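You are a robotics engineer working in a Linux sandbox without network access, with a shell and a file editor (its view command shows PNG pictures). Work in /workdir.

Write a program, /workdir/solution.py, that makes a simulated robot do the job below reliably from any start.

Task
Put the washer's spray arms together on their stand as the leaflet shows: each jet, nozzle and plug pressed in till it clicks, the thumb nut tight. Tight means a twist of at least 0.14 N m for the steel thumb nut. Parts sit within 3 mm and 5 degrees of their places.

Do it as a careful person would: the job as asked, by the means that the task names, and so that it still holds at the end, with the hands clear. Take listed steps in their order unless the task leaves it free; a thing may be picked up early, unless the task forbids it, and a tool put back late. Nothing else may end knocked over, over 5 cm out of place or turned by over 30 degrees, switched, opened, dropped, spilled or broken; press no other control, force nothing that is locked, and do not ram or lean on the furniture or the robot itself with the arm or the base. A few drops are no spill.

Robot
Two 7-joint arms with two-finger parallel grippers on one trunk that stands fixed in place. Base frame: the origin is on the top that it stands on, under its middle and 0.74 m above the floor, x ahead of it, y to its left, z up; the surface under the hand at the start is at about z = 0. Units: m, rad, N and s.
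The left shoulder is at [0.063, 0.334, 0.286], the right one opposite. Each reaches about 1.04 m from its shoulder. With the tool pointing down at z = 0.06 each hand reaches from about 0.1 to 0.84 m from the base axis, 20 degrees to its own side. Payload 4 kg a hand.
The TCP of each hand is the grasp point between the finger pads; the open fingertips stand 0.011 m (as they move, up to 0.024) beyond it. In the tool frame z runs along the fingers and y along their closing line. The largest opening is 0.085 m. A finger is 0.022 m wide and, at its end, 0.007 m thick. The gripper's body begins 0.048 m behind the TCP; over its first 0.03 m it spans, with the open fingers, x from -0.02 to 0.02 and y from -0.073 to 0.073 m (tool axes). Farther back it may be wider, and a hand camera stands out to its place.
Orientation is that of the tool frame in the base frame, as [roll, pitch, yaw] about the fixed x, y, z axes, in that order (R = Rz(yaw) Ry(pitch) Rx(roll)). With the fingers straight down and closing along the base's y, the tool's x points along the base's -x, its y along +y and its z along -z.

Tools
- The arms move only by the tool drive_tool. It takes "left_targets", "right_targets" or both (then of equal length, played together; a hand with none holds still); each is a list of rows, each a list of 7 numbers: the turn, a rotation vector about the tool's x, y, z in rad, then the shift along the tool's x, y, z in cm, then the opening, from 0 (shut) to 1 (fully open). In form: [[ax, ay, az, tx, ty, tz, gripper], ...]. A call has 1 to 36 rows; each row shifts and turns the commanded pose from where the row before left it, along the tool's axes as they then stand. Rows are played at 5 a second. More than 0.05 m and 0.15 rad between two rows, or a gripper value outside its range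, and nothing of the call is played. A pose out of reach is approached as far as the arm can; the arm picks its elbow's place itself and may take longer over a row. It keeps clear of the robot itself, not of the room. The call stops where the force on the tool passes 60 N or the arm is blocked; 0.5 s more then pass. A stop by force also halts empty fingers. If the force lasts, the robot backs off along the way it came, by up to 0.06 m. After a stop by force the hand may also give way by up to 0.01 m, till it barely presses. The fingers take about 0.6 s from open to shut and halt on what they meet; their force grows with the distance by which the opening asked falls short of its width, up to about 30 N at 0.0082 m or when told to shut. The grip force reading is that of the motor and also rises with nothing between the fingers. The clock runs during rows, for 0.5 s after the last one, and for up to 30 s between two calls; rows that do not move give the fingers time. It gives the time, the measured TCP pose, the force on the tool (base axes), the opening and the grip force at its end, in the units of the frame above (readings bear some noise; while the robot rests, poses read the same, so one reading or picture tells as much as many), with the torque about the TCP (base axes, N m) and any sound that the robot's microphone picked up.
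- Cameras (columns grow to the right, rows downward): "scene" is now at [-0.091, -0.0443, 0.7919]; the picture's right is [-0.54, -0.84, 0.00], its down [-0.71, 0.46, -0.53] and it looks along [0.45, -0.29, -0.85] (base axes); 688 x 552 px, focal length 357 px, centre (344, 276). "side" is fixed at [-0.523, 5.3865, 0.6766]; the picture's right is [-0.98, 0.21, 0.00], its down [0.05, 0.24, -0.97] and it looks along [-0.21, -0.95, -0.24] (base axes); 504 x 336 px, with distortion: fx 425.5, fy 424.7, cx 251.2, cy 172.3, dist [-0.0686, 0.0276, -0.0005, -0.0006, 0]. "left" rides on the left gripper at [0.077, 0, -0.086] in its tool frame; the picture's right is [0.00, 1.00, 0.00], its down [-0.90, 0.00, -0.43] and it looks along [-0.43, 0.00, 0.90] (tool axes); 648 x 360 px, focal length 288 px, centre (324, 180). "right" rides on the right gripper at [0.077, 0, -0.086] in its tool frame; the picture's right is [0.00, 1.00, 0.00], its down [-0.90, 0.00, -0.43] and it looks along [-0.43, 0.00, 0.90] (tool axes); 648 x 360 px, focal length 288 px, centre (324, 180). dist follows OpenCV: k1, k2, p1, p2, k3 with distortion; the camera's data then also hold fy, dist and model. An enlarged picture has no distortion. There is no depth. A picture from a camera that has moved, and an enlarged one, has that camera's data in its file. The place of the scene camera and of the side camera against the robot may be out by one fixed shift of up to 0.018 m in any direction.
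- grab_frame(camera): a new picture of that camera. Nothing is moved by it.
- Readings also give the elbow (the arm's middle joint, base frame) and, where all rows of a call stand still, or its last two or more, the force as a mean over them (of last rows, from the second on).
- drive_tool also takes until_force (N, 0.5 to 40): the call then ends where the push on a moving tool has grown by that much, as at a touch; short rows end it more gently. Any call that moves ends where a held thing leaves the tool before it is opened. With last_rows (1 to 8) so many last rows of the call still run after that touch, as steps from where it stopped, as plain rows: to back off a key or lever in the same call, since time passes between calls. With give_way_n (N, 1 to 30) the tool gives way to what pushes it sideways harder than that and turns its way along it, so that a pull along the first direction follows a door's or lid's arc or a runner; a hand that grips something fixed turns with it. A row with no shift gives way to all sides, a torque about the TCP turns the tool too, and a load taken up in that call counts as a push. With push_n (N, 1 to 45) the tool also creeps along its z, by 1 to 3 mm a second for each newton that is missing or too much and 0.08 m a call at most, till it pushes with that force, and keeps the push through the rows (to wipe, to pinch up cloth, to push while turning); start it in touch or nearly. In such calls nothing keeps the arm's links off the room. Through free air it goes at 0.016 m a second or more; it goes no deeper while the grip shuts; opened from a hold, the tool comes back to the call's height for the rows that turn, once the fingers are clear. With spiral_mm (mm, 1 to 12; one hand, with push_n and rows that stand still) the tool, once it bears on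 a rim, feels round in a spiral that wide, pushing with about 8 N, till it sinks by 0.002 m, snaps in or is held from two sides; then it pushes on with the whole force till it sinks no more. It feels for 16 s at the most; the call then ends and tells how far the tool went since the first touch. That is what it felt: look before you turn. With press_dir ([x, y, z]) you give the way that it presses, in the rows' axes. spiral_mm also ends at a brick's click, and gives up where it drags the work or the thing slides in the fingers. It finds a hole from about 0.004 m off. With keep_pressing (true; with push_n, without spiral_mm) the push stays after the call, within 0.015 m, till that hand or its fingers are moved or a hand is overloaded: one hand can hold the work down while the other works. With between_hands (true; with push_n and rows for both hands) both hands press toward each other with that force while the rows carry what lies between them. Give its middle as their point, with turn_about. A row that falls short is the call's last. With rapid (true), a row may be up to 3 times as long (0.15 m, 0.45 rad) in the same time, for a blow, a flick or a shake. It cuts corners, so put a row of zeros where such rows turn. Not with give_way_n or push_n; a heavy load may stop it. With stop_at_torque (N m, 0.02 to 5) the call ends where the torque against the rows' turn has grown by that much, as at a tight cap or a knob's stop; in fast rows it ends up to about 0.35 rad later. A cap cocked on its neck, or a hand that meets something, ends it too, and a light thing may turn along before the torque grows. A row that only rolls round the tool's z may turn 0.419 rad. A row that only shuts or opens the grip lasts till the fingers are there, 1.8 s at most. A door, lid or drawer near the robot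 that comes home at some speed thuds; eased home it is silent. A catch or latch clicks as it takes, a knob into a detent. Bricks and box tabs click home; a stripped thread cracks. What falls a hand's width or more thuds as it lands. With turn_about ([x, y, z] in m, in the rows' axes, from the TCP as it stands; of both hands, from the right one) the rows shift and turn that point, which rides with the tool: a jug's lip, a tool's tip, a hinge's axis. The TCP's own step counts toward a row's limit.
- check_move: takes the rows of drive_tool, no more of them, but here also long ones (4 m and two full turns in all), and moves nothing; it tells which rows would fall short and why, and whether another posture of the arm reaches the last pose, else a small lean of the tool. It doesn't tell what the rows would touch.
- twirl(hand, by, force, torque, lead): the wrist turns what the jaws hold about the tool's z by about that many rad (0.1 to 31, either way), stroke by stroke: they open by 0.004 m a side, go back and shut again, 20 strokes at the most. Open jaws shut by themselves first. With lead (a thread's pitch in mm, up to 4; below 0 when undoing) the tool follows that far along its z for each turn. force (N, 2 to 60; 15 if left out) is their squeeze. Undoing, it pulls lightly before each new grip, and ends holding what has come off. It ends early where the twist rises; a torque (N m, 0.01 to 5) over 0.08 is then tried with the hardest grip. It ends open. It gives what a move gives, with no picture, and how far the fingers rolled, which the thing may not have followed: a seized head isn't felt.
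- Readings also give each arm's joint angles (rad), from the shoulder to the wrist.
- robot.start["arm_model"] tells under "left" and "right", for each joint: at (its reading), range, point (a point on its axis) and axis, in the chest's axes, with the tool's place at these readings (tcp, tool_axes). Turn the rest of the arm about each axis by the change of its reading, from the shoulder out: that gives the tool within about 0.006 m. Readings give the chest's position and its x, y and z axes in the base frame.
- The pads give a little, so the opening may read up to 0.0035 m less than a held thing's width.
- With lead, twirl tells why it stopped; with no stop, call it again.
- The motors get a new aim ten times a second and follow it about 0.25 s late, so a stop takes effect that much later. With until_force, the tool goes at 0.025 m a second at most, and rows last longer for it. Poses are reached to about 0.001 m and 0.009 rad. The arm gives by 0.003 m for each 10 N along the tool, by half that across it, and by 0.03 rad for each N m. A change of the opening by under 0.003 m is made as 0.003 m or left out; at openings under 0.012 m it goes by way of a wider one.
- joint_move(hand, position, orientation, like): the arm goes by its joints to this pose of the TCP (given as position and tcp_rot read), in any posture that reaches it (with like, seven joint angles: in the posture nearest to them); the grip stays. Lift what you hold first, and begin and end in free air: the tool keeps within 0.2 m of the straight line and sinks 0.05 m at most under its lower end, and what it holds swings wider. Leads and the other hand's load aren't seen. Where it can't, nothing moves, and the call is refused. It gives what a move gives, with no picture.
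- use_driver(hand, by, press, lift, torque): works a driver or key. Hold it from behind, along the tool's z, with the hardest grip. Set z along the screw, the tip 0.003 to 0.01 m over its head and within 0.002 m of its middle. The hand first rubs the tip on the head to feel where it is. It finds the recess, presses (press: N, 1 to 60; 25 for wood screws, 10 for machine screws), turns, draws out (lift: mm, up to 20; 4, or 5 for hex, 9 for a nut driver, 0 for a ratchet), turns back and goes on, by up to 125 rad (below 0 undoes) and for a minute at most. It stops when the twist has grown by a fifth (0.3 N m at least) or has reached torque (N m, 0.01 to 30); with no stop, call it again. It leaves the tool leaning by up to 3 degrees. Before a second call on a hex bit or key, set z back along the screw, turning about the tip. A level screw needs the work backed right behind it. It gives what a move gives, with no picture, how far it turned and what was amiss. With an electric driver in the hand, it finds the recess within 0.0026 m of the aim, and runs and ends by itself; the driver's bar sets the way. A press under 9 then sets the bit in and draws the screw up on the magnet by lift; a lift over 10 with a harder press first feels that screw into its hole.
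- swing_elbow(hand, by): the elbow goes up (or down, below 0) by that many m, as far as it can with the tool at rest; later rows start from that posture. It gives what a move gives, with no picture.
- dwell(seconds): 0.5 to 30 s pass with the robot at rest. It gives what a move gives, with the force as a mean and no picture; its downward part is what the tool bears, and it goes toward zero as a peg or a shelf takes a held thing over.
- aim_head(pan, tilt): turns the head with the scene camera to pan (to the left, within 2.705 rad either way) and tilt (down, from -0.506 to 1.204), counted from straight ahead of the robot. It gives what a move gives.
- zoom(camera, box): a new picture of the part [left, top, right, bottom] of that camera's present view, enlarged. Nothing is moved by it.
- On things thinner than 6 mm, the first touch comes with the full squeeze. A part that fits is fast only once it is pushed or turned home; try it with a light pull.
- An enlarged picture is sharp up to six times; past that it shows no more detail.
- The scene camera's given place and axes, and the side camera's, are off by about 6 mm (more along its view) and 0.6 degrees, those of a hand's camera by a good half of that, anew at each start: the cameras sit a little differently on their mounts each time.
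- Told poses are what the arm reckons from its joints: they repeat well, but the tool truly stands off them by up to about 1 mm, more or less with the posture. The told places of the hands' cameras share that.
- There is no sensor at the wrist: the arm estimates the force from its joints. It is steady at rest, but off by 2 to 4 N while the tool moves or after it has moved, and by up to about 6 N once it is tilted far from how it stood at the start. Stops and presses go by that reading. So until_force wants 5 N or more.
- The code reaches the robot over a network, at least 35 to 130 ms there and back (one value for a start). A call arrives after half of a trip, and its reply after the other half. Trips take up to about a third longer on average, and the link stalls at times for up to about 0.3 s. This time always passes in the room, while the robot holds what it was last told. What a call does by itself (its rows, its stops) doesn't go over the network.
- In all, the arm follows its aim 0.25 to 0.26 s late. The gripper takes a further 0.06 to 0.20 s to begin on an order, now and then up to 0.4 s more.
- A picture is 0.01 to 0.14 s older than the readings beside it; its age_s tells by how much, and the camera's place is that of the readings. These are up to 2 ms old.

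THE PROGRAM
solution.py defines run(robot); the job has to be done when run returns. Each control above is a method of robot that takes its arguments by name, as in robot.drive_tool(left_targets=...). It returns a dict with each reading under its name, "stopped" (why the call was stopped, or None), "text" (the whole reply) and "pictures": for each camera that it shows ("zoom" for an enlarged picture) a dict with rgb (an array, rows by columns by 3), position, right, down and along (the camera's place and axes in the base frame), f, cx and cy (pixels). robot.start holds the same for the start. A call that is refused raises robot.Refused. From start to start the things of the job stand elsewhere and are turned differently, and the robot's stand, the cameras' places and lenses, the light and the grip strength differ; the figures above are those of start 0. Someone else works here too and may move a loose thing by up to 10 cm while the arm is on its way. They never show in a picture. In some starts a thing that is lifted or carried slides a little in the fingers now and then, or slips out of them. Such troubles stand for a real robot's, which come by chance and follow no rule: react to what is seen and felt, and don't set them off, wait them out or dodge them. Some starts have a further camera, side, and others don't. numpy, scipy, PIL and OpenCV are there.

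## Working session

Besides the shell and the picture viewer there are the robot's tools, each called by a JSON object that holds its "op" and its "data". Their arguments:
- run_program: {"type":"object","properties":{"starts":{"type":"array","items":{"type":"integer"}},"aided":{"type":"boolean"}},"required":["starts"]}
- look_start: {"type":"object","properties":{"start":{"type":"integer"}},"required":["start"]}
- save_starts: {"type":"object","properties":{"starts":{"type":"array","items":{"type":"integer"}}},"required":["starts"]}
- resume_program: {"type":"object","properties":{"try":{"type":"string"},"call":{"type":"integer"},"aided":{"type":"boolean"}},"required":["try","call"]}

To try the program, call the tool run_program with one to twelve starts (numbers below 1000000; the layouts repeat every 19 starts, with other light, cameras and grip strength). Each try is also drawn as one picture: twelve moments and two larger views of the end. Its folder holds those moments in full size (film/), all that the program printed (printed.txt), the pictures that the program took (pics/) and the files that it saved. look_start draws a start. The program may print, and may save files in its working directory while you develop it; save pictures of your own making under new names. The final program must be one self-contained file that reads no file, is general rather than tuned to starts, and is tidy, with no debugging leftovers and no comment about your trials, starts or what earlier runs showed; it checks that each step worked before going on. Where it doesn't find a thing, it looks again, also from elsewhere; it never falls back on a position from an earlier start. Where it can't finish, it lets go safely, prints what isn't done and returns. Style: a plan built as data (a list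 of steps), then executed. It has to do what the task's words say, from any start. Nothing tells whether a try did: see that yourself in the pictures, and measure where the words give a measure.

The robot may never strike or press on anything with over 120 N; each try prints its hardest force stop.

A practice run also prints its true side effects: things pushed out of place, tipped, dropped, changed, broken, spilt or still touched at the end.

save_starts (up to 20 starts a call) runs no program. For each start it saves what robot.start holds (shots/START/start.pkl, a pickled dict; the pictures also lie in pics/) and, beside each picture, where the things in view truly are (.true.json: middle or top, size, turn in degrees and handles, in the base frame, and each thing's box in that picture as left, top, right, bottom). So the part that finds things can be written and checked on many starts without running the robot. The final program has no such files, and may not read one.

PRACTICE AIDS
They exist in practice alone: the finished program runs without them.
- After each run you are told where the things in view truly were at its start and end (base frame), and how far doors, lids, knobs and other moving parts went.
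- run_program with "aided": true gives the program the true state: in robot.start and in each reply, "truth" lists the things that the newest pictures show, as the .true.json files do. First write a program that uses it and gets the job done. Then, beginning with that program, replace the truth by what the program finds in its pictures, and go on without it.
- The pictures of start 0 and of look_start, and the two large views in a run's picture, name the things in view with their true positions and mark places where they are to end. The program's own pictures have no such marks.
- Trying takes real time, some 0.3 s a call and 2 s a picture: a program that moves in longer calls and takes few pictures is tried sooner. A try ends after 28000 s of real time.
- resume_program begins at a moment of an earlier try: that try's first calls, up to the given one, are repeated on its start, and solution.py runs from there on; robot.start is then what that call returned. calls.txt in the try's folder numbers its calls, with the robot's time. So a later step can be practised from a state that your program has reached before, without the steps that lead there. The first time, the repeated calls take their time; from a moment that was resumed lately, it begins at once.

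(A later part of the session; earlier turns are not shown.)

```bash
cd /workdir && cat src/70_scout.py src/72_planner.py
```

```text
# ---------------------------------------------------------------- looking round

SURVEY_BOXES = ((0, 0, 396, 220), (252, 0, 648, 220))

# How a camera is held to look round: its height, how far it looks ahead of straight down, and its turn.
Gaze = namedtuple("Gaze", "height slant twist", defaults=(0.06, 0.0))
SEARCH_GAZES = [Gaze(height, slant, twist + more) for more in (0.0, 0.2)
                for height, slant, twist in ((0.42, 0.06, 0.4), (0.25, 0.8, 0.0), (0.28, 0.06, 0.0), (0.33, 0.4, 0.4))]


class Scout:
    """Takes the hands' cameras over the bench, and notes what they show."""

    def __init__(self, bench, arms):
        self.bench, self.arms = bench, arms
        self.leaflet_merit, self.searches = 0.1, 0

    def outlooks(self, arms, points, gaze):
        """Poses in which a camera looks down, each with its arm and the points that it would show."""
        pitch, ahead = gaze.height / 3.6, gaze.height * math.tan(gaze.slant)
        targets = np.unique(np.round(points[:, :2] / pitch), axis=0) * pitch
        fixed, fitted = self.bench.furniture() + [arm.foot for arm in self.arms], Solids(solids_of(self.bench.fitted))
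        for arm in arms:
            for_hand, for_links = arm.obstacles(arm.other.resting_body())
            for target, yaw in itertools.product(targets, gaze.twist + YAWS[::3]):
                axes = tool_axes(yaw, 0.21 + gaze.slant)
                pose = Pose((*(target - ahead * heading(yaw)[:2]), gaze.height) - axes @ CAMERA_MOUNT.p, axes)
                if arm.ease(pose, for_links) > 0.3 and hand_gap(pose, arm.opening, for_hand) > 0.02:
                    eye, (u, v) = pose.out(CAMERA_MOUNT.p), arm.frame_pixels(pose, points).T
                    shown = (np.abs(u - FRAME[0] / 2) < 260) & (v > 22) & (v < 198)
                    if shown.any():
                        screen = Solids(fixed + arm.link_solids(pose))
                        shown[shown] = ~screen.hide(eye, points[shown], 0.012) & ~fitted.hide(eye, points[shown], 0.003)
                        yield arm, pose, shown

    def views_of(self, points, gaze, least=0.008, arms=None):
        """Go from outlook to outlook, the most telling first, till the points are seen; yields the views of each."""
        outlooks, unseen = list(self.outlooks(arms or self.arms, points, gaze)), np.ones(len(points), bool)

        def worth(outlook):
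            arm, pose, shown = outlook
            distance, angle = arm.pose.apart(pose)
            return np.sum(shown & unseen) / (1 + 0.4 * distance + 0.08 * angle + 0.3 * (not arm.other.is_parked))

        while outlooks:
            outlooks.sort(key=worth)
            arm, pose, shown = outlooks.pop()
            if np.sum(shown & unseen) <= least * len(points):
                return
            arm.take_turn()
            if not arm.travel(pose):
                outlooks = [o for o in outlooks if o[0] is not arm or not o[1].is_near(pose, 0.15, 0.4)]
                continue
            if not arm.is_calibrated and not arm.held:
                arm.calibrate()
            if arm.is_calibrated:
                unseen &= ~shown
                yield [arm.look(box) for box in SURVEY_BOXES]

    def area(self, low=WORK_AREA[0], high=WORK_AREA[1], cell=0.04):
        """Points spread over a part of the work place, but for those under the furniture."""
        points = self.bench.stand.out(Chart(np.add(low, cell / 2), high, cell).points(0.01).reshape(-1, 3))
        solids = Solids(self.bench.furniture() + [arm.foot for arm in self.arms])
        return points[(solids.distances(points).min(0) > 0) & self.bench.holds(points)]

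    def place_stand(self):
        """Measure the stand with a hand's camera. Tells whether that worked."""
        bench = self.bench
        for twist in (0.0, 0.4):
            for views in self.views_of(self.area(-PLATE_HALF, PLATE_HALF), Gaze(0.43, twist=twist)):
                starts = scan(STAND, [bench.stand], views, (0.036, 0.036, 0), 0.003, count=3)
                stand = best_fit(STAND, starts, views, freedom((0.01, 0.01, 0.0002), (0.0003, 0.0003, 0.03)))
                if stand.support > 0.3 and stand.seen > 0.6:
                    bench.stand = flat_pose(*stand.pose.p[:2], stand.pose.yaw)
                    return True
        return False

    def place_leaflet(self, views):
        """Measure the leaflet again, if these views show it better than any before."""
        bench = self.bench
        result = best_fit(LEAFLET, [bench.stand * bench.leaflet], views,
                          freedom((0.005, 0.005, 0.0003), (0.001, 0.002, 0.015)), reaches=(10, 6, 4, 3, 2))
        if result.support > 0.65 and result.support * result.seen > self.leaflet_merit:
            behind, self.leaflet_merit = bench.stand.inverse() * result.pose, result.support * result.seen
            bench.leaflet = flat_pose(*behind.p[:2], behind.yaw)

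    def take_in(self, views, sought=None, focus=None):
        for view in views:
            Survey(view, self.bench).take_in(sought, focus)

    def survey(self, wanted):
        """Look over the work place; its rim only if parts are still missing."""
        for low, high in ((WORK_AREA[0] + 0.09, WORK_AREA[1] - 0.11), WORK_AREA):
            for views in self.views_of(self.area(low, high), Gaze(0.45), least=0.025):
                self.place_leaflet(views)
                self.take_in(views)
            if all(len(self.bench.of_kind(kind)) >= wanted.count(kind) for kind in wanted):
                return

    def calibrate(self):
        """See to it that the camera of each arm is calibrated, over the bench."""
        for arm in self.arms:
            if not arm.is_calibrated:
                self.take_in(next(self.views_of(self.area(), Gaze(0.36), arms=[arm]), []))

    def search(self, kind, count, near=None):
        """Look round a place, or else everywhere and each time in another way, till so many loose parts of a kind
        are known."""
        if near is None:
            points, gaze = self.area(cell=0.03), SEARCH_GAZES[self.searches % len(SEARCH_GAZES)]
            self.searches += 1
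        else:
            middle = self.bench.stand.into(near)[:2]
            points, gaze = self.area(middle - 0.14, middle + 0.14, 0.02), Gaze(0.36)
        for views in self.views_of(points, gaze):
            self.take_in(views, kind)
            if len(self.bench.of_kind(kind)) >= count:
                return
# ---------------------------------------------------------------- choosing arms, grasps and poses

HOVER_GAP, BRUSH = 0.008, 0.002
DROP = 0.012  # how high over the table a part may be let go
SWEEP_LEANS = (0.0, 0.15, -0.15, 0.4, -0.4, 0.6, -0.6, -0.72, 0.8, 1.0, 1.15)
ROUNDABOUT = 20.0  # the cost of a berth from which a part has to be moved once more

# The tool goes straight from `hover` to `pose` with the fingers at `opening`; from the hover its camera sees `watch`.
# It then takes the thing by a grasp, or else sweeps it along a way. The other hand has to bear on the point `brace`.
Move = namedtuple("Move", "cost arm pose hover opening watch thing grasp way brace", defaults=((), *[None] * 4))


def seat_hover(seat):
    """How high over its seat a part is held to be lined up."""
    return seat.kind.stem + HOVER_GAP if seat.kind.form == "peg" else SPINDLE_TOP + 0.02 - seat.pose.p[2]


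def laid_out(kind, spot):
    """The ways in which a part may be laid down at a spot; a nut also on its rim, by which it is turned over."""
    flat = [flat_pose(*spot[:2], angle) for angle in (YAWS[::2] if kind.form == "bar" else [0.0])]
    lying = [resting(kind, spot, heading(angle), 0.0) for angle in YAWS[::2]]
    return [Thing(kind, pose) for pose in (lying if kind.form == "peg" else flat + lying * (kind is NUT))]


def held_by(move):
    """The thing that a move takes, in the tool's frame; a plain ring's upper end is the one toward the hand."""
    kind, pose = move.thing.kind, move.pose.inverse() * move.grasp.lie
    is_upside_down = kind in (RING, SLEEVE, BUSH) and pose.R[2, 2] > 0
    return Thing(kind, pose * Pose((0.0, 0.0, kind.height), about_y(math.pi)) if is_upside_down else pose)


def manner(move):
    """A key that is the same for all moves after which an arm holds a part alike."""
    held = held_by(move)
    return move.arm, *np.round(20 * held.axis), *np.round(500 * held.pose.p)


class Planner:
    """Ranks the moves that are possible on the bench as it is known now, with the other arm at home or on post."""

    def __init__(self, bench, arms, shunned, extra=()):
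        self.bench, self.shunned, self.extra = bench, shunned, list(extra)
        self.arms = [arm for arm in arms if arm.is_calibrated and arm.post is None]
        self.feet = [arm.foot for arm in arms]
        self.obstacles = {arm: arm.obstacles(arm.other.resting_body(), extra) for arm in arms}
        self.seat_costs = {}

    def journey(self, arm, pose):
        distance, angle = arm.pose.apart(pose)
        return 0.6 * min(distance, 0.3) + 0.25 * min(angle, 0.6) + 0.05 * angle + 0.4 * (not arm.other.is_parked)

    def strain(self, move, obstacles=None):
        """What a move costs by its nearness to things and to the joints' ends; None if it cannot be made."""
        arm, (for_hand, for_links) = move.arm, obstacles or self.obstacles[move.arm]
        ease = arm.ease(move.pose, for_links)
        if ease < 0.06 or hand_gap(move.pose, move.opening, for_hand) < 0.0003:
            return None
        ease, gap = min(ease, arm.ease(move.hover, for_links)), 0.005
        if ease < 0.06 or len(move.watch) and for_hand.hide(move.hover.out(arm.mount.p), move.watch).any():
            return None
        lifted = move.pose.shifted(0.005 * unit(move.hover.p - move.pose.p))
        for pose in [lifted] + straight(lifted, move.hover, 0.012):
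            gap = min(gap, hand_gap(pose, move.opening, for_hand))
            if gap < 0.0003:
                return None
        failures = sum(one.arm is arm and one.pose.is_near(move.pose, 0.02, 0.1) for one in self.shunned)
        return 3 * max(0.0, 0.4 - ease) + 200 * (0.005 - gap) + 1.5 * failures if failures < 3 else None

    def ranked(self, moves, strain=None):
        """The possible ones of the moves, the cheapest first; each is examined only when it may be next."""
        waiting = []
        for number, move in enumerate(sorted(moves, key=lambda move: move.cost)):
            while waiting and waiting[0][0] <= move.cost:
                yield heapq.heappop(waiting)[-1]
            extra = (strain or self.strain)(move)
            if extra is not None:
                heapq.heappush(waiting, (move.cost + extra, number, move._replace(cost=move.cost + extra)))
        yield from (entry[-1] for entry in sorted(waiting))

    def best(self, moves, strain=None):
        return next((move for move in self.ranked(moves, strain)
                     if move.brace is None or move.arm.other.post or any(self.bracings(move))), None)

    # fitting

    def brace(self, seat):
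        """Where the light rinse arm has to be held down, if a push on the seat would tip it over its saddle."""
        outward, saddle = (seat.pose.p - self.bench.stand.p) * LEVEL, SADDLES[1][0] / 1000
        if seat.kind is NOZZLE and np.linalg.norm(outward) > saddle:
            return seat.pose.p - outward - saddle * unit(outward)
        return None

    def seatings(self, arm, held, width, seat, from_here=True):
        """Moves that bring a held part to its seat. A peg that is already in the hand may go in a little aslant."""
        kind, tool, tip = seat.kind, held.pose.inverse(), Pose(-seat.kind.stem * UP)
        if held.axis[2] > (-0.98 if kind is NUT else -0.5):
            return
        turns = (0.0, math.pi) if kind.form == "bar" else YAWS - yaw_and_lean(tool)[0] - seat.pose.yaw
        slants = (0.0, 0.07, -0.07) if kind.form == "peg" and from_here else (0.0,)
        watch = seat.pose.out([0.004 * heading(a) + 0.0015 * UP for a in YAWS[::6]]) if kind.form == "peg" else ()
        for angle, slant in itertools.product(turns, slants):
            goal = seat.pose * flat_pose(0, 0, angle) * tip * Pose(R=turn(slant * tool.R[:, 1])) * tip.inverse()
            pose, short = placing(held, width, goal.raised(0.25 * kind.stem), seat.pose.p[2])
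            if short < (0.75 * kind.stem - 0.003 if kind.form == "peg" else 0.004):
                hover = (goal * tool).raised(seat_hover(seat))
                cost = self.journey(arm, hover) + 30 * abs(slant) if from_here else 0.0
                yield Move(cost, arm, pose, hover, width + 0.007, watch, brace=self.brace(seat))

    def seat_cost(self, move, seat):
        """What it costs to fit a part that was taken by this move; None if that cannot be done."""
        key = manner(move)
        if key not in self.seat_costs:
            best = self.best(self.seatings(move.arm, held_by(move), move.grasp.width, seat, from_here=False))
            self.seat_costs[key] = best and best.cost
        return self.seat_costs[key]

    def touches(self, arms, point):
        """Moves that set the shut fingers just over a point."""
        for arm, yaw, lean in itertools.product(arms, YAWS, (0.0, 0.35, -0.35, 0.7, -0.7)):
            axes = tool_axes(yaw, lean)
            tip = (-np.sign(lean) * (PAD_HALF_WIDTH - 0.001), 0.0, fingertip(0.0))
            pose = Pose(point + 0.002 * UP - axes @ tip, axes)
            hover = pose.raised(0.024)
            yield Move(self.journey(arm, hover) + 1.5 * abs(lean), arm, pose, hover, 0.0)

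    def presses(self, peg, seat):
        """Moves that set the shut fingers on the head of a peg that stands in its hole."""
        top = peg.pose.out((0.0, 0.0, peg.kind.height))
        return [move._replace(watch=[top + 0.002 * UP], brace=self.brace(seat)) for move in self.touches(self.arms, top)]

    def bracings(self, move):
        """The moves by which the other hand can bear on the work during a move, the cheapest first."""
        worker = [solid for pose in (move.hover, move.pose) for solid in move.arm.body(pose, move.opening)]
        obstacles = move.arm.other.obstacles(moved(worker, Pose(), 0.015), self.extra)
        return self.ranked(self.touches([move.arm.other], move.brace), lambda touch: self.strain(touch, obstacles))

    def turnings(self, seat):
        """Moves that set the open fingers round the nut."""
        width = 2 * seat.kind.radius
        for arm, yaw in itertools.product(self.arms, YAWS):
            pose = Pose(seat.pose.p, tool_axes(yaw)).raised(0.004 + fingertip(width))
            yield Move(self.journey(arm, pose), arm, pose, pose.raised(0.036), width + 0.014)

    def viewings(self, seat):
        """Moves from which a camera shows a seat on the spindle."""
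        for arm, yaw, lean in itertools.product(self.arms, YAWS, (-0.2, -0.4)):
            pose = Pose(seat.pose.p, tool_axes(yaw, lean)).at_height(SPINDLE_TOP + 0.04)
            watch = [seat.middle + (seat.kind.radius + 0.003) * heading(yaw)]
            yield Move(self.journey(arm, pose), arm, pose, pose, arm.opening, watch)

    # taking and laying down

    def picks(self, thing, source=all_grasps, from_here=True):
        """Moves that take a thing by the grasps of a source."""
        watch = [(*thing.middle[:2], thing.points[:, 2].max() + 0.001)]
        rise = 0.09 if thing.kind.form == "bar" else 0.035
        for grasp in source(thing, self.bench.footing(thing)):
            hovers = [(0.0, grasp.pose.raised(rise))]
            if grasp.pose.R[2, 2] > -0.95:
                hovers.append((0.3, grasp.pose.shifted(-(rise + 0.01) * grasp.pose.R[:, 2])))
            for arm, (slanted, hover), (narrow, gap) in itertools.product(self.arms, hovers, ((0.0, 0.012), (0.3, 0.007))):
                cost = grasp.cost + slanted + narrow + (self.journey(arm, hover) if from_here else 0.0)
                yield Move(cost, arm, grasp.pose, hover, grasp.width + gap, watch, thing, grasp)

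    def direct_pick(self, things, seat, from_here=True):
        """The best move that takes one of the things in such a way that it can be fitted at once."""
        def strain(move):
            costs = [self.seat_cost(move, seat)]
            costs += [self.strain(move)] if costs[0] is not None else []
            return None if None in costs else sum(costs)

        return self.best([move for thing in things for move in self.picks(thing, fitting_grasps, from_here)], strain)

    def berths(self, seat, origin):
        """Free places on the table, each with the cost of going by it, where a part lies well to be fitted."""
        bench, kind, goal = self.bench, seat.kind, seat.pose.p
        solids = Solids(bench.solids() + self.extra + self.feet)
        spots = bench.stand.out(Chart(WORK_AREA[0] + 0.1, WORK_AREA[1] - 0.1, 0.04).points(0.0).reshape(-1, 3))
        spots = spots[solids.distances(spots).min(0) > 0.045]
        detours = np.linalg.norm(spots - origin, axis=1) + 1.3 * np.linalg.norm(spots - goal, axis=1)
        found = []
        for index in np.argsort(detours):
            for thing in laid_out(kind, spots[index]):
                if solids.clearance(thing.points) > 0.025 and bench.holds(thing.points, 0.05).all():
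                    pick = self.direct_pick([thing], seat, from_here=False)
                    found.append(((pick.cost if pick else ROUNDABOUT) + 2 * detours[index], thing))
            if sum(cost < ROUNDABOUT for cost, _ in found) > (25 if kind.form == "washer" else 90):
                break
        return found

    def shut_in(self, kind):
        """The loose parts of a kind that lie too close to the extra solids to be taken with ease."""
        near = [thing for thing in self.bench.of_kind(kind) if Solids(self.extra).clearance(thing.points, 0, 0.1) < 0.1]
        picks = [self.best(self.picks(thing, from_here=False)) for thing in near]
        return [thing for thing, pick in zip(near, picks) if pick is None or pick.cost > 0.8]

    def layings(self, arm, held, width, berths, start, drop=DROP):
        """Moves that lay a held part down at one of the berths, letting go no more than `drop` over it.
        A thin ring that is held on edge is let go half tipped over, to fall flat by itself."""
        if held.kind in (RING, BUSH) and abs(held.axis[0]) > 0.9:
            held = swivelled(held, width, math.copysign(0.8, held.axis[0]))
        for cost, berth in berths:
            turns = YAWS[::3] if held.kind.form == "washer" else [0.0]
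            for goal in rolled(held, berth.pose) if berth.is_lying else [berth.pose * flat_pose(0, 0, a) for a in turns]:
                pose, short = placing(held, width, goal.raised(0.0003), 0.0)
                if short < drop:
                    yield Move(cost + 0.15 * start.apart(pose)[1] + 600 * short, arm, pose, pose.raised(0.03),
                               width + 0.01, (), Thing(held.kind, goal))

    def shifting_pick(self, things, berths, source=all_grasps):
        """The best move that takes one of the things in such a way that it can be laid down at a berth; where that
        can be, right down and at a berth from which it can be fitted."""
        ranked = self.ranked(move for thing in things for move in self.picks(thing, source))
        handy = [berth for berth in berths if berth[0] < ROUNDABOUT]
        for moves, usable, drop in zip(itertools.tee(ranked, 3), (handy, handy, berths), (0.003, DROP, DROP)):
            tried = set()
            for move in moves:
                if manner(move) not in tried:
                    if self.best(self.layings(move.arm, held_by(move), move.grasp.width, usable, move.pose, drop)):
                        return move
                    tried.add(manner(move))
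        return None

    def free_ways(self, thing):
        """The ways along which a thing, which this planner does not know of, may be pushed to where it can be taken."""
        solids = Solids(self.bench.solids() + self.extra + self.feet)
        body = thing.points[thing.points[:, 2] > thing.foot + 0.003]
        least = min(0.0, solids.clearance(body) - 0.001)
        for angle in YAWS[::2]:
            for length in np.arange(0.015, 0.15, 0.015):
                after = Thing(thing.kind, thing.pose.shifted(length * heading(angle)))
                if solids.clearance(body + length * heading(angle)) < least or not self.bench.holds(after.middle):
                    break
                if length > 0.025 and solids.clearance(after.points + 0.01 * UP) > 0.008:
                    if any(self.strain(move) is not None for move in self.picks(after, from_here=False)):
                        yield (length + 0.015) * heading(angle)
                        break

    def sweeps(self, thing, ways):
        """Moves that set the shut fingers behind a thing, to push it along one of the ways; best with a flat side,
        and along or across a thing that can roll."""
        level, top, fingers = self.bench.level_under(thing), thing.points[:, 2].max(), hand_balls(0)[0][0]
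        middle = (thing.points.min(0) + thing.points.max(0)) / 2
        for yaw, lean in itertools.product(YAWS, SWEEP_LEANS):
            over = pinch(middle, level + 0.002, yaw, lean, 0.0)
            tips = over.out(fingers)
            tips = tips[tips[:, 2] < top + 0.002]
            for way, aside in itertools.product(ways, (0.0, 0.007, -0.007)):
                along, across = unit(way), cross(UP, unit(way))
                foremost = tips[tips @ along > (tips @ along).max() - 0.003].mean(0)
                pose = over.shifted(((thing.points @ along).min() - (tips @ along).max() - 0.004) * along
                                    + ((middle - foremost) @ across + aside) * across)
                skew = abs(math.sin(2 * (yaw - math.atan2(way[1], way[0]))))
                veer = abs(2 * (thing.axis @ along) * (thing.axis @ across))
                cost = 20 * np.linalg.norm(way) + abs(lean) + 50 * abs(aside) + 2 * skew + 4 * veer
                for arm, hover in itertools.product(self.arms, (pose.raised(0.035), pose.shifted(-0.045 * pose.R[:, 2]))):
                    yield Move(cost + self.journey(arm, hover), arm, pose, hover, 0.0, [(*middle[:2], top + 0.001)],
                               thing, way=way)

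    def freeing_sweep(self, thing):
        """The best move that pushes a thing which no grasp reaches to where one does."""
        with self.bench.without(thing):
            others = Planner(self.bench, self.arms, self.shunned, self.extra)
            ways = list(others.free_ways(thing))

        def strain(move):
            end, (for_hand, for_links) = move.pose.shifted(move.way), others.obstacles[move.arm]
            is_free = all(hand_gap(pose, 0.0, for_hand) > 0.0005 for pose in straight(move.pose, end, 0.008))
            return self.strain(move) if is_free and move.arm.ease(end, for_links) > 0.06 else None

        return self.best(self.sweeps(thing, ways), strain)

    def brushing(self):
        """A planner that lets the hand brush what stands round a thing."""
        planner = copy.copy(self)
        planner.obstacles = {
            arm: (Solids([solid._replace(margin=solid.margin / 2 - BRUSH) for solid in for_hand.members]), for_links)
            for arm, (for_hand, for_links) in self.obstacles.items()}
        return planner

    def way_out(self, things, berths):
        """The best move that gets one of the things out of a tight spot: a pick, or else a sweep."""
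        small = [thing for thing in things if thing.kind.form != "bar"]
        return (self.shifting_pick(things, berths) or self.shifting_pick(small, berths, tight_grasps)
                or self.brushing().shifting_pick(small, berths, tight_grasps)
                or next(filter(None, map(self.freeing_sweep, small)), None))
```

```bash
cd /workdir && cat src/80_fitter.py
```

```text
# ---------------------------------------------------------------- handling the parts

TOUCH, PRESS, HOLD_DOWN = 8.0, 26.0, 5.0
CATCH = 2000.0  # what a peg's catch resists with, in N for each m of depth
NUT_TORQUE, NUT_PITCH = 0.25, 1.25
HOME = 0.0035  # how high over its seat a picture may show a part that is home


class Fitter:
    """Takes parts, lays them down, and fits them."""

    def __init__(self, bench, arms, scout):
        self.bench, self.arms, self.scout = bench, arms, scout
        self.shunned = []
        self.placed = None
        self.clicks_before = self.misses = 0

    def planner(self, extra=()):
        return Planner(self.bench, self.arms, self.shunned, list(extra) + solids_of(filter(None, [self.placed])))

    @property
    def holder(self):
        return next((arm for arm in self.arms if arm.held), None)

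    def arrive(self, move, opening):
        """Go to a move's hover; a move to which there is no way is shunned from then on."""
        arrived = move.arm.travel(move.hover, opening, solids_of(filter(None, [self.placed])))
        arrived = arrived and (move.brace is None or self.hold_down(move)) and move.arm.can_slide(move.pose)
        if not arrived:
            self.shunned += [move] * 3
        return arrived

    def approach(self, move, opening=None):
        move.arm.take_turn()
        return self.arrive(move, opening)

    def reach(self, choose, what):
        """Go to the hover of the best move to which there is a way."""
        for _ in range(8):
            move = choose()
            if move is None:
                break
            if self.approach(move, None if move.arm.held else move.opening):
                return move
        raise Setback(f"there is no way to {what}")

    def hold_down(self, move):
        """Have the other hand bear on the work for a move whose arm is at its hover. Tells whether it does."""
        helper = move.arm.other
        if helper.post:
            return True
        touches = itertools.islice(self.planner().bracings(move), 5)
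        touch = next((touch for touch in touches if self.arrive(touch, 0.0)), None)
        if touch is None:
            return False
        helper.post = touch.pose
        helper.move([touch.pose.raised(0.004), touch.pose.raised(0.002)])
        for sunk, load in helper.bear_down(touch.pose.into(move.brace), lambda gone, load: np.zeros(3), 0.0):
            if load > HOLD_DOWN or sunk > 0.009:
                break
        if load <= HOLD_DOWN:
            raise Setback("the spray arm is not felt where it is to be held down")
        return True

    def let_up(self):
        """Lift the hand that holds the work down."""
        for arm in self.arms:
            if arm.post:
                above, arm.post = arm.post.raised(0.024), None
                arm.slide(above, 0.015)

    # taking and laying down

    def fetch(self, choose, what):
        """Go to the part that `choose` names, look at it closely, and take it once the picture bears it out;
        one that is partly hidden from close by counts as borne out once a second look round has shown it there."""
        bench, fresh, refound, last = self.bench, [], [], None
        for _ in range(10):
            move = choose()
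            if move is None:
                break
            arm, thing, before = move.arm, move.thing, list(bench.loose)
            is_confirmed = thing in fresh and arm is last.arm and move.pose.is_near(last.pose, 0.02, 0.45)
            if not self.approach(move, move.opening):
                continue
            if not is_confirmed:
                self.scout.take_in([arm.look_at(thing.points, 0.03)], thing.kind, None if thing in refound else thing)
            elif move.grasp:
                return self.grip(move)
            else:
                self.sweep(move)
            fresh, last = [one for one in bench.loose if one not in before] + refound, move
            count = sum(one.kind is thing.kind for one in before)
            if len(bench.of_kind(thing.kind)) < count:
                self.scout.search(thing.kind, count, thing.middle)
                refound = [one for one in bench.loose if np.linalg.norm(one.middle - thing.middle) < 0.005]
                self.shunned += [move] * len(refound)
        raise Setback(f"there is no way to take {what}")

    def sweep(self, move):
        arm = move.arm
        if arm.feel(move.pose, TOUCH) > 0.004:
            self.give_up(move, f"the fingers met something by the {move.thing.kind.name}")
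        self.bench.loose.remove(move.thing)
        arm.feel(move.pose.shifted(move.way), TOUCH)
        arm.slide(move.pose, 0.015)
        arm.slide(move.hover)

    def grip(self, move):
        arm, name = move.arm, move.thing.kind.name
        if arm.feel(move.pose, TOUCH) > 0.004:
            self.give_up(move, f"the fingers met something by the {name}")
        arm.set_grip(0.0)
        if not -0.0045 < arm.width - move.grasp.width < 0.003:
            arm.set_grip(move.opening)
            self.give_up(move, f"the fingers did not close on the {name}")
        arm.held, arm.opening = held_by(move), move.grasp.width
        self.bench.loose.remove(move.thing)
        if not self.draw_off(arm):
            arm.lift(0.03 * unit(move.hover.p - move.pose.p))
        return arm

    def draw_off(self, arm):
        """Lift a held part clear of the spindle. Tells whether it was on it."""
        part = Thing(arm.held.kind, arm.pose * arm.held.pose)
        is_threaded = self.bench.is_on_spindle(part)
        if is_threaded:
            arm.slide(arm.pose.raised(max(0.015, SPINDLE_TOP + 0.02 - part.foot)), 0.015)
        return is_threaded

    def give_up(self, move, reason):
        self.shunned.append(move)
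        move.arm.slide(move.hover)
        raise Setback(reason)

    def lay_down(self, arm, berths):
        """Lay the held part down at a berth; a little aslant, if it has so swivelled that there is no other way.
        A nut that goes by way of its rim is taken again at once, for it shows poorly then."""
        def choose():
            planner, holds = self.planner(), (swivelled(arm.held, arm.opening, pitch) for pitch in (0.0, 0.3, -0.3))
            moves = (planner.best(planner.layings(arm, held, arm.opening, berths, arm.pose)) for held in holds)
            return next(filter(None, moves), None)

        move = self.reach(choose, f"lay down the {arm.held.kind.name}")
        arm.feel(move.pose, TOUCH)
        arm.held = None
        self.bench.loose.append(move.thing)
        arm.set_grip(move.opening)
        arm.slide(move.hover)
        if move.thing.kind is NUT and move.thing.is_lying:
            flat = [(cost, berth) for cost, berth in berths if not berth.is_lying]
            pick = self.reach(lambda: self.planner().shifting_pick([move.thing], flat), "turn the thumb nut over")
            self.lay_down(self.grip(pick), flat)

    def take(self, seat):
        """Get a part for a seat into a hand that can fit it; by way of the table where it lies awkwardly.
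        One that has fallen on a spray arm comes first."""
        bench, kind = self.bench, seat.kind

        @functools.lru_cache(maxsize=1)
        def berths():
            return self.planner().berths(seat, self.holder.pose.p if self.holder else bench.of_kind(kind)[0].middle)

        def best_for(things):
            planner = self.planner()
            direct = planner.direct_pick(things, seat)
            least = min((cost for cost in planner.seat_costs.values() if cost is not None), default=0.0)
            if not things or direct and direct.cost < least + (4.0 if kind.form == "bar" else 2.6):
                return direct
            return (planner.shifting_pick(things, berths()) or direct) if direct else planner.way_out(things, berths())

        def choose():
            on_stand = [thing for thing in bench.of_kind(kind) if thing.foot > FLANGE_TOP]
            return best_for(on_stand) or best_for(bench.of_kind(kind))

        for _ in range(4):
            if choose() is None:
                self.shunned = []
                self.scout.search(kind, len(bench.of_kind(kind)) + 1)
            if not bench.of_kind(kind):
                raise Setback(f"no {kind.name} is to be seen")
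            arm, planner = self.fetch(choose, f"the {kind.name}"), self.planner()
            if planner.best(planner.seatings(arm, arm.held, arm.opening, seat)):
                return arm
            self.lay_down(arm, berths())
        raise Setback(f"the {kind.name} cannot be held so that it fits")

    # fitting

    def sight(self, arm, seat):
        """Take a picture of the held part and its seat, and note how the part lies in the fingers.
        Gives the view and the seat's pose in it, which is None unless both showed well."""
        mouth = seat.pose.p + UP * (0.0 if seat.kind.form == "peg" else seat_hover(seat) - 0.04)
        view = arm.look_at(np.vstack([arm.pose.out(arm.held.points), mouth]), 0.009)
        hold = measure_hold(arm, view)
        if hold.support > 0.3:
            arm.held = Thing(seat.kind, hold.pose)
        view.screen = arm.screen()
        shown = measure_seat(self.bench, view, seat)
        if seat.kind.form == "peg":
            rim = measure_hole(self.bench, view, Thing(seat.kind, arm.pose * arm.held.pose), shown.pose)
            shown = rim if rim.support > 0.7 and rim.seen > 0.12 else shown
        return view, shown.pose if hold.support > 0.3 and shown.support > 0.25 else None

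    def line_up(self, arm, seat):
        """Bring the held part over its seat, till a picture of both shows it there. Gives the move that is left."""
        kind, error, shown = seat.kind, Pose(), None
        for _ in range(8):
            planner = self.planner()
            move = planner.best(planner.seatings(arm, arm.held, arm.opening, seat))
            if move is None:
                break
            move = move._replace(pose=error * move.pose, hover=error * move.hover)
            is_lined_up = shown and arm.pose.is_near(move.hover, 0.002, 0.02 if kind.form == "bar" else 0.05)
            if not self.approach(move):
                continue
            if is_lined_up:
                return move
            shown = self.sight(arm, seat)[1]
            if shown:
                turned = about_z(wrap(shown.yaw - seat.pose.yaw) * (kind.form == "bar"))
                error = Pose(shown.p, turned) * Pose(-seat.pose.p)
            else:
                self.shunned.append(move)
        raise Setback(f"the {kind.name} could not be lined up")

    def push_course(self, seat, depth, straighten=0.0):
        """Where the head of a peg that is `depth` in its hole has to go sideways under a push: onto the hole's axis,
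        and outward as the wash arm tips over its saddle."""
        outward = (seat.pose.p - self.bench.stand.p) * LEVEL
        distance, _, saddle_height = np.array(SADDLES[0][:3]) / 1000
        lever, height = np.linalg.norm(outward) - distance - SADDLE_HALF, seat.pose.p[2] + 0.019 - saddle_height

        def course(gone, load):
            dip = gone - max(min(load / CATCH, 0.7 * seat.kind.stem) - depth, 0.0) - 0.0004
            tilt = np.clip(dip / lever, 0.0, 0.09) if lever > 0.015 else 0.0
            return straighten * min(load / 6, 1.0) + tilt * height * unit(outward)

        return course

    def sound(self, arm, seat):
        """With the held peg's tip resting on the spray arm, a picture leaves no doubt about its distance.
        Gives the tool's pose that has the tip in the hole's mouth, or None."""
        with arm.under_load():
            view, shown = self.sight(arm, seat)
            tool = arm.pose
        if shown is None:
            return None
        tip = (tool * arm.held.pose).out((0.0, 0.0, -seat.kind.stem))
        on_arm = view.on_plane(view.pixels(tip), shown.p[2])
        arm.held = Thing(seat.kind, arm.held.pose.shifted(tool.R.T @ (on_arm - tip)))
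        return tool.shifted(shown.p - on_arm) if np.linalg.norm(shown.p - on_arm) < 0.008 else None

    def insert(self, arm, move, seat):
        """Set the held peg down on its hole's rim to find the way in, and push it in till it sticks.
        Gives its height over the seat, or None."""
        kind, gap = seat.kind, 0.0015
        mouth = move.hover.shifted(0.0035 * unit(move.hover.R[:, 1] * LEVEL) - HOVER_GAP * UP)
        for attempt in range(4):
            arm.move([arm.pose.at_height(mouth.p[2] + gap + 0.002), mouth.raised(gap + 0.002), mouth.raised(gap)])
            for sunk, load in arm.bear_down(arm.held.middle, self.push_course(seat, 0.0), 0.0):
                is_on_rim = load > 3.5 and sunk - gap < (0.0005 if attempt else 0.004)
                if is_on_rim or load > 11.5 or sunk - gap > 0.009 or self.clicks > self.clicks_before:
                    break
            if not is_on_rim:
                depth = self.depth_in_hole(arm, sunk - gap)
                return kind.stem - min(depth, load / CATCH) if depth > 0.002 else None
            mouth = self.sound(arm, seat)
            if mouth is None:
                break
        return None

    def depth_in_hole(self, arm, sunk):
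        """How deep the held peg is in, from how far the tool has sunk and how far it has given way in the fingers."""
        held = arm.held
        with arm.under_load():
            hold = measure_hold(arm, arm.look_at(arm.pose.out(held.points), 0.009), solids_of(self.bench.fitted))
        if hold.support < 0.5:
            return sunk
        arm.held, tip = Thing(held.kind, hold.pose), -held.kind.stem * UP
        is_upright = (arm.pose * hold.pose).R[2, 2] > 0.935
        return (sunk - arm.pose.R[2] @ (hold.pose.out(tip) - held.pose.out(tip))) * is_upright

    def thread(self, arm, move, seat):
        """Lower the held part on the spindle, till it is so low that it may be let go. Gives its height, or None."""
        kind = seat.kind
        for offset in (0.0, 0.0016, -0.0016):
            aside = offset * heading(yaw_and_lean(move.pose)[0])
            arm.slide(arm.pose.at_height(move.hover.p[2] - 0.012))
            arm.slide(move.hover.shifted(aside - 0.015 * UP))
            for _ in range(1 if kind is NUT else 2):
                arm.feel(move.pose.shifted(aside * (kind is NUT)), TOUCH, 0.002 if kind is NUT else 0.005)
                height = seat_hover(seat) + arm.measured().p[2] - move.hover.p[2]
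                if height < (0.0065 if kind.form == "bar" else 0.0098 if kind is NUT else 0.0115):
                    return height
        return None

    def put(self, arm, seat):
        """Leave the held part in its hole or on the spindle."""
        kind, self.clicks_before = seat.kind, self.clicks
        move = self.line_up(arm, seat)
        height = (self.insert if kind.form == "peg" else self.thread)(arm, move, seat)
        if height is None:
            arm.slide(arm.pose.at_height(move.hover.p[2]))
            self.shunned.append(move)
            raise Setback(f"the {kind.name} does not go in")
        self.placed, arm.held = Thing(kind, seat.pose.raised(max(height, 0.0))), None
        arm.set_grip(move.opening)
        arm.slide(arm.pose.at_height(move.hover.p[2] + 0.012 * (kind.form == "peg")))

    def gauge(self, arm, seat):
        """Look at the placed part; gives its pose as it shows, the seat's, and how high it stands over its seat.
        It counts as lost once it has not shown from three sides."""
        kind = seat.kind
        most = kind.stem + 0.002 if kind.form == "peg" else 0.016
        view = arm.look_at(np.vstack([seat.points, seat.points + most * UP]), 0.018)
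        result, shown, height = measure_seated(self.bench, view, seat, most)
        if result.support * min(1.0, result.seen / 0.3) > 0.35:
            self.placed, self.misses = Thing(kind, seat.pose.raised(max(height, 0.0))), 0
            return result.pose, shown, height
        toppled = kind.form == "peg" and measure_toppled(view, seat)
        if toppled and toppled.support > 0.45:
            self.pull_out(Thing(kind, toppled.pose), seat)
            raise Setback(f"the {kind.name} has keeled over")
        self.shun_view(arm)
        self.misses += 1
        if self.misses == 3:
            self.placed, self.misses, self.shunned = None, 0, []
            self.let_up()
            self.scout.search(kind, len(self.bench.of_kind(kind)) + 1, seat.pose.p)
        raise Setback(f"the {kind.name} does not show in its place")

    def shun_view(self, arm):
        """See to it that the next look is taken from another side."""
        self.shunned += [Move(0.0, arm, Pose(arm.pose.p, about_z(angle) @ arm.pose.R).raised(-0.015), None, 0.0)
                         for angle in np.linspace(-0.5, 0.5, 7)]

    def pull_out(self, thing, seat):
        """Take back a part that sits askew in its hole or on the spindle; till it is held, it counts as placed."""
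        placed, self.placed = self.placed, None
        self.bench.loose.append(thing)
        try:
            berths = self.planner().berths(seat, seat.pose.p)
            self.grip(self.reach(lambda: self.planner().shifting_pick([thing], berths), f"take out the {seat.kind.name}"))
        finally:
            if thing in self.bench.loose:
                self.bench.loose.remove(thing)
                self.placed = placed

    def press(self, seat):
        """Press the placed peg with the shut fingers till it clicks; where it binds, rock it under the load.
        Tells whether it has clicked and feels home."""
        def choose():
            planner = self.planner()
            return planner.best(planner.presses(self.placed, seat))

        move, crown = self.reach(choose, f"press the {seat.kind.name}"), (0.0, 0.0, seat.kind.height)
        arm, planned, has_clicked = move.arm, self.placed.pose.out(crown), self.clicks > self.clicks_before
        peg, shown, height = self.gauge(arm, seat)
        straighten = np.clip((shown.p - peg.out(crown)) * LEVEL, -0.002, 0.002)
        touch = move.pose.shifted(peg.out(crown) - planned).raised(-0.002)
        arm.move([touch.raised(0.005), touch.raised(0.003)])
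        course = self.push_course(seat, seat.kind.stem - height, straighten)
        tip = move.pose.into(planned + 0.002 * UP)
        for sunk, load in arm.bear_down(tip, course, 0.6):
            is_done = load > 7 if has_clicked else self.clicks > self.clicks_before
            if is_done or load > PRESS or sunk > height + 0.013:
                break
        pressed = arm.pose
        for radius in (0.0015, 0.003, 0.0045):
            if self.clicks == self.clicks_before and load > PRESS:
                arm.move([pressed.shifted(radius * heading(angle)) for angle in YAWS[::2]] + [pressed])
        felt = arm.measured().out(tip)[2] - shown.out(crown)[2]
        arm.slide(touch.raised(0.026), 0.015)
        return self.clicks > self.clicks_before and felt < 0.0025

    def twirl(self, arm, place, by):
        """Turn the nut for some strokes, with the tool set upright at a place."""
        arm.slide(Pose(place, tool_axes(yaw_and_lean(arm.pose)[0])), 0.015)
        reply = arm.call("twirl", hand=arm.side, by=by, force=20.0, torque=NUT_TORQUE * (1 if by > 0 else 3),
                         lead=math.copysign(NUT_PITCH, by))
        arm.resume()
        arm.grip = arm.opening = arm.width
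        return reply

    def tighten(self, seat):
        """Turn the placed nut till it goes no further under the torque. Tells whether it is then home."""
        move = self.reach(lambda: self.planner().best(self.planner().turnings(seat)), "turn the thumb nut")
        arm, is_tight = move.arm, False
        place = move.pose.p + (self.gauge(arm, seat)[1].p - seat.pose.p) * LEVEL
        for _ in range(8):
            reply = self.twirl(arm, place, 31.0)
            is_tight = "torque asked" in (reply["stopped"] or "") and reply.get("fingers rolled", 0.0) < 1.5
            if is_tight:
                break
        arm.slide(arm.pose.at_height(move.hover.p[2]))
        if self.gauge(arm, seat)[-1] < HOME:
            return is_tight
        self.undo(arm, place, seat)
        return False

    def undo(self, arm, place, seat):
        """Turn back a nut that has stuck on its way down, and take it off."""
        for _ in range(4):
            self.twirl(arm, place + 0.004 * UP, -31.0)
            if arm.width < 2 * NUT.radius + 0.003:
                self.placed, arm.grip = None, 0.0
                arm.held = Thing(NUT, Pose((0.0, 0.0, fingertip(arm.width)), TOOL_DOWN))
                break
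        arm.slide(arm.pose.at_height(place[2] + 0.04), 0.015)

    def check(self, seat, arm):
        """Tell from a slanting view whether the placed part is home on the spindle. It is taken back once it has
        shown too high from three sides."""
        def choose():
            planner = self.planner()
            return planner.best(planner.viewings(seat))

        for _ in range(3):
            if arm is None or unit(arm.pose.out(arm.mount.p) - seat.middle)[2] > 0.95:
                arm = self.reach(choose, f"see the {seat.kind.name}").arm
            pose, _, height = self.gauge(arm, seat)
            if height < HOME:
                return True
            self.shun_view(arm)
            arm = None
        self.pull_out(Thing(seat.kind, pose), seat)
        return False

    @property
    def clicks(self):
        return sum(arm.clicks for arm in self.arms)

    def fit_part(self, seat):
        kind, arm = seat.kind, None
        self.recover(seat, is_due=True)
        try:
            if self.placed is None:
                arm = self.take(seat)
                self.put(arm, seat)
            is_home = self.press(seat) if kind.form == "peg" else self.tighten(seat) if kind is NUT else self.check(seat, arm)
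        finally:
            self.let_up()
        if not is_home:
            raise Setback(f"the {kind.name} is not home")
        self.placed, self.shunned = None, []
        self.bench.fitted.append(seat)

    def recover(self, seat, is_due=False):
        """Empty the hands after a setback. A part that was due and was lost by its seat may have dropped onto it."""
        arm = self.holder
        if arm is None:
            return
        part = Thing(arm.held.kind, arm.pose * arm.held.pose)
        arm.set_grip(0.0)
        if arm.width > 0.003:
            if not self.draw_off(arm):
                arm.slide(arm.pose.raised(0.015), 0.015)
            self.lay_down(arm, self.planner().berths(Thing(part.kind, seat.pose), part.middle))
            return
        print(f"the {part.kind.name} has slipped from the fingers")
        arm.held, arm.opening = None, 0.0
        if is_due and np.linalg.norm((part.pose.p - seat.pose.p) * LEVEL) < 0.012:
            self.placed = seat
        else:
            self.scout.search(part.kind, len(self.bench.of_kind(part.kind)) + 1, part.middle)

    def let_go(self, seat):
        """Empty the hands for good: at a berth, or else on whatever lies below."""
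        try:
            self.recover(seat)
        except Setback:
            arm = self.holder
            if arm is not None:
                arm.feel(arm.pose.at_height(0.0), TOUCH)
                arm.held = None
                arm.set_grip(arm.opening + 0.01)
                arm.slide(arm.pose.raised(0.04))

    def free(self, seat, future):
        """Move away the parts for a seat that the solids yet to come would shut in."""
        def shut_in():
            return self.planner(future).shut_in(seat.kind)

        self.recover(seat)
        for _ in self.bench.of_kind(seat.kind):
            if shut_in():
                berths = self.planner(future).berths(seat, shut_in()[0].middle)
                arm = self.fetch(lambda: self.planner().way_out(shut_in(), berths), f"the {seat.kind.name}")
                self.lay_down(arm, berths)
```

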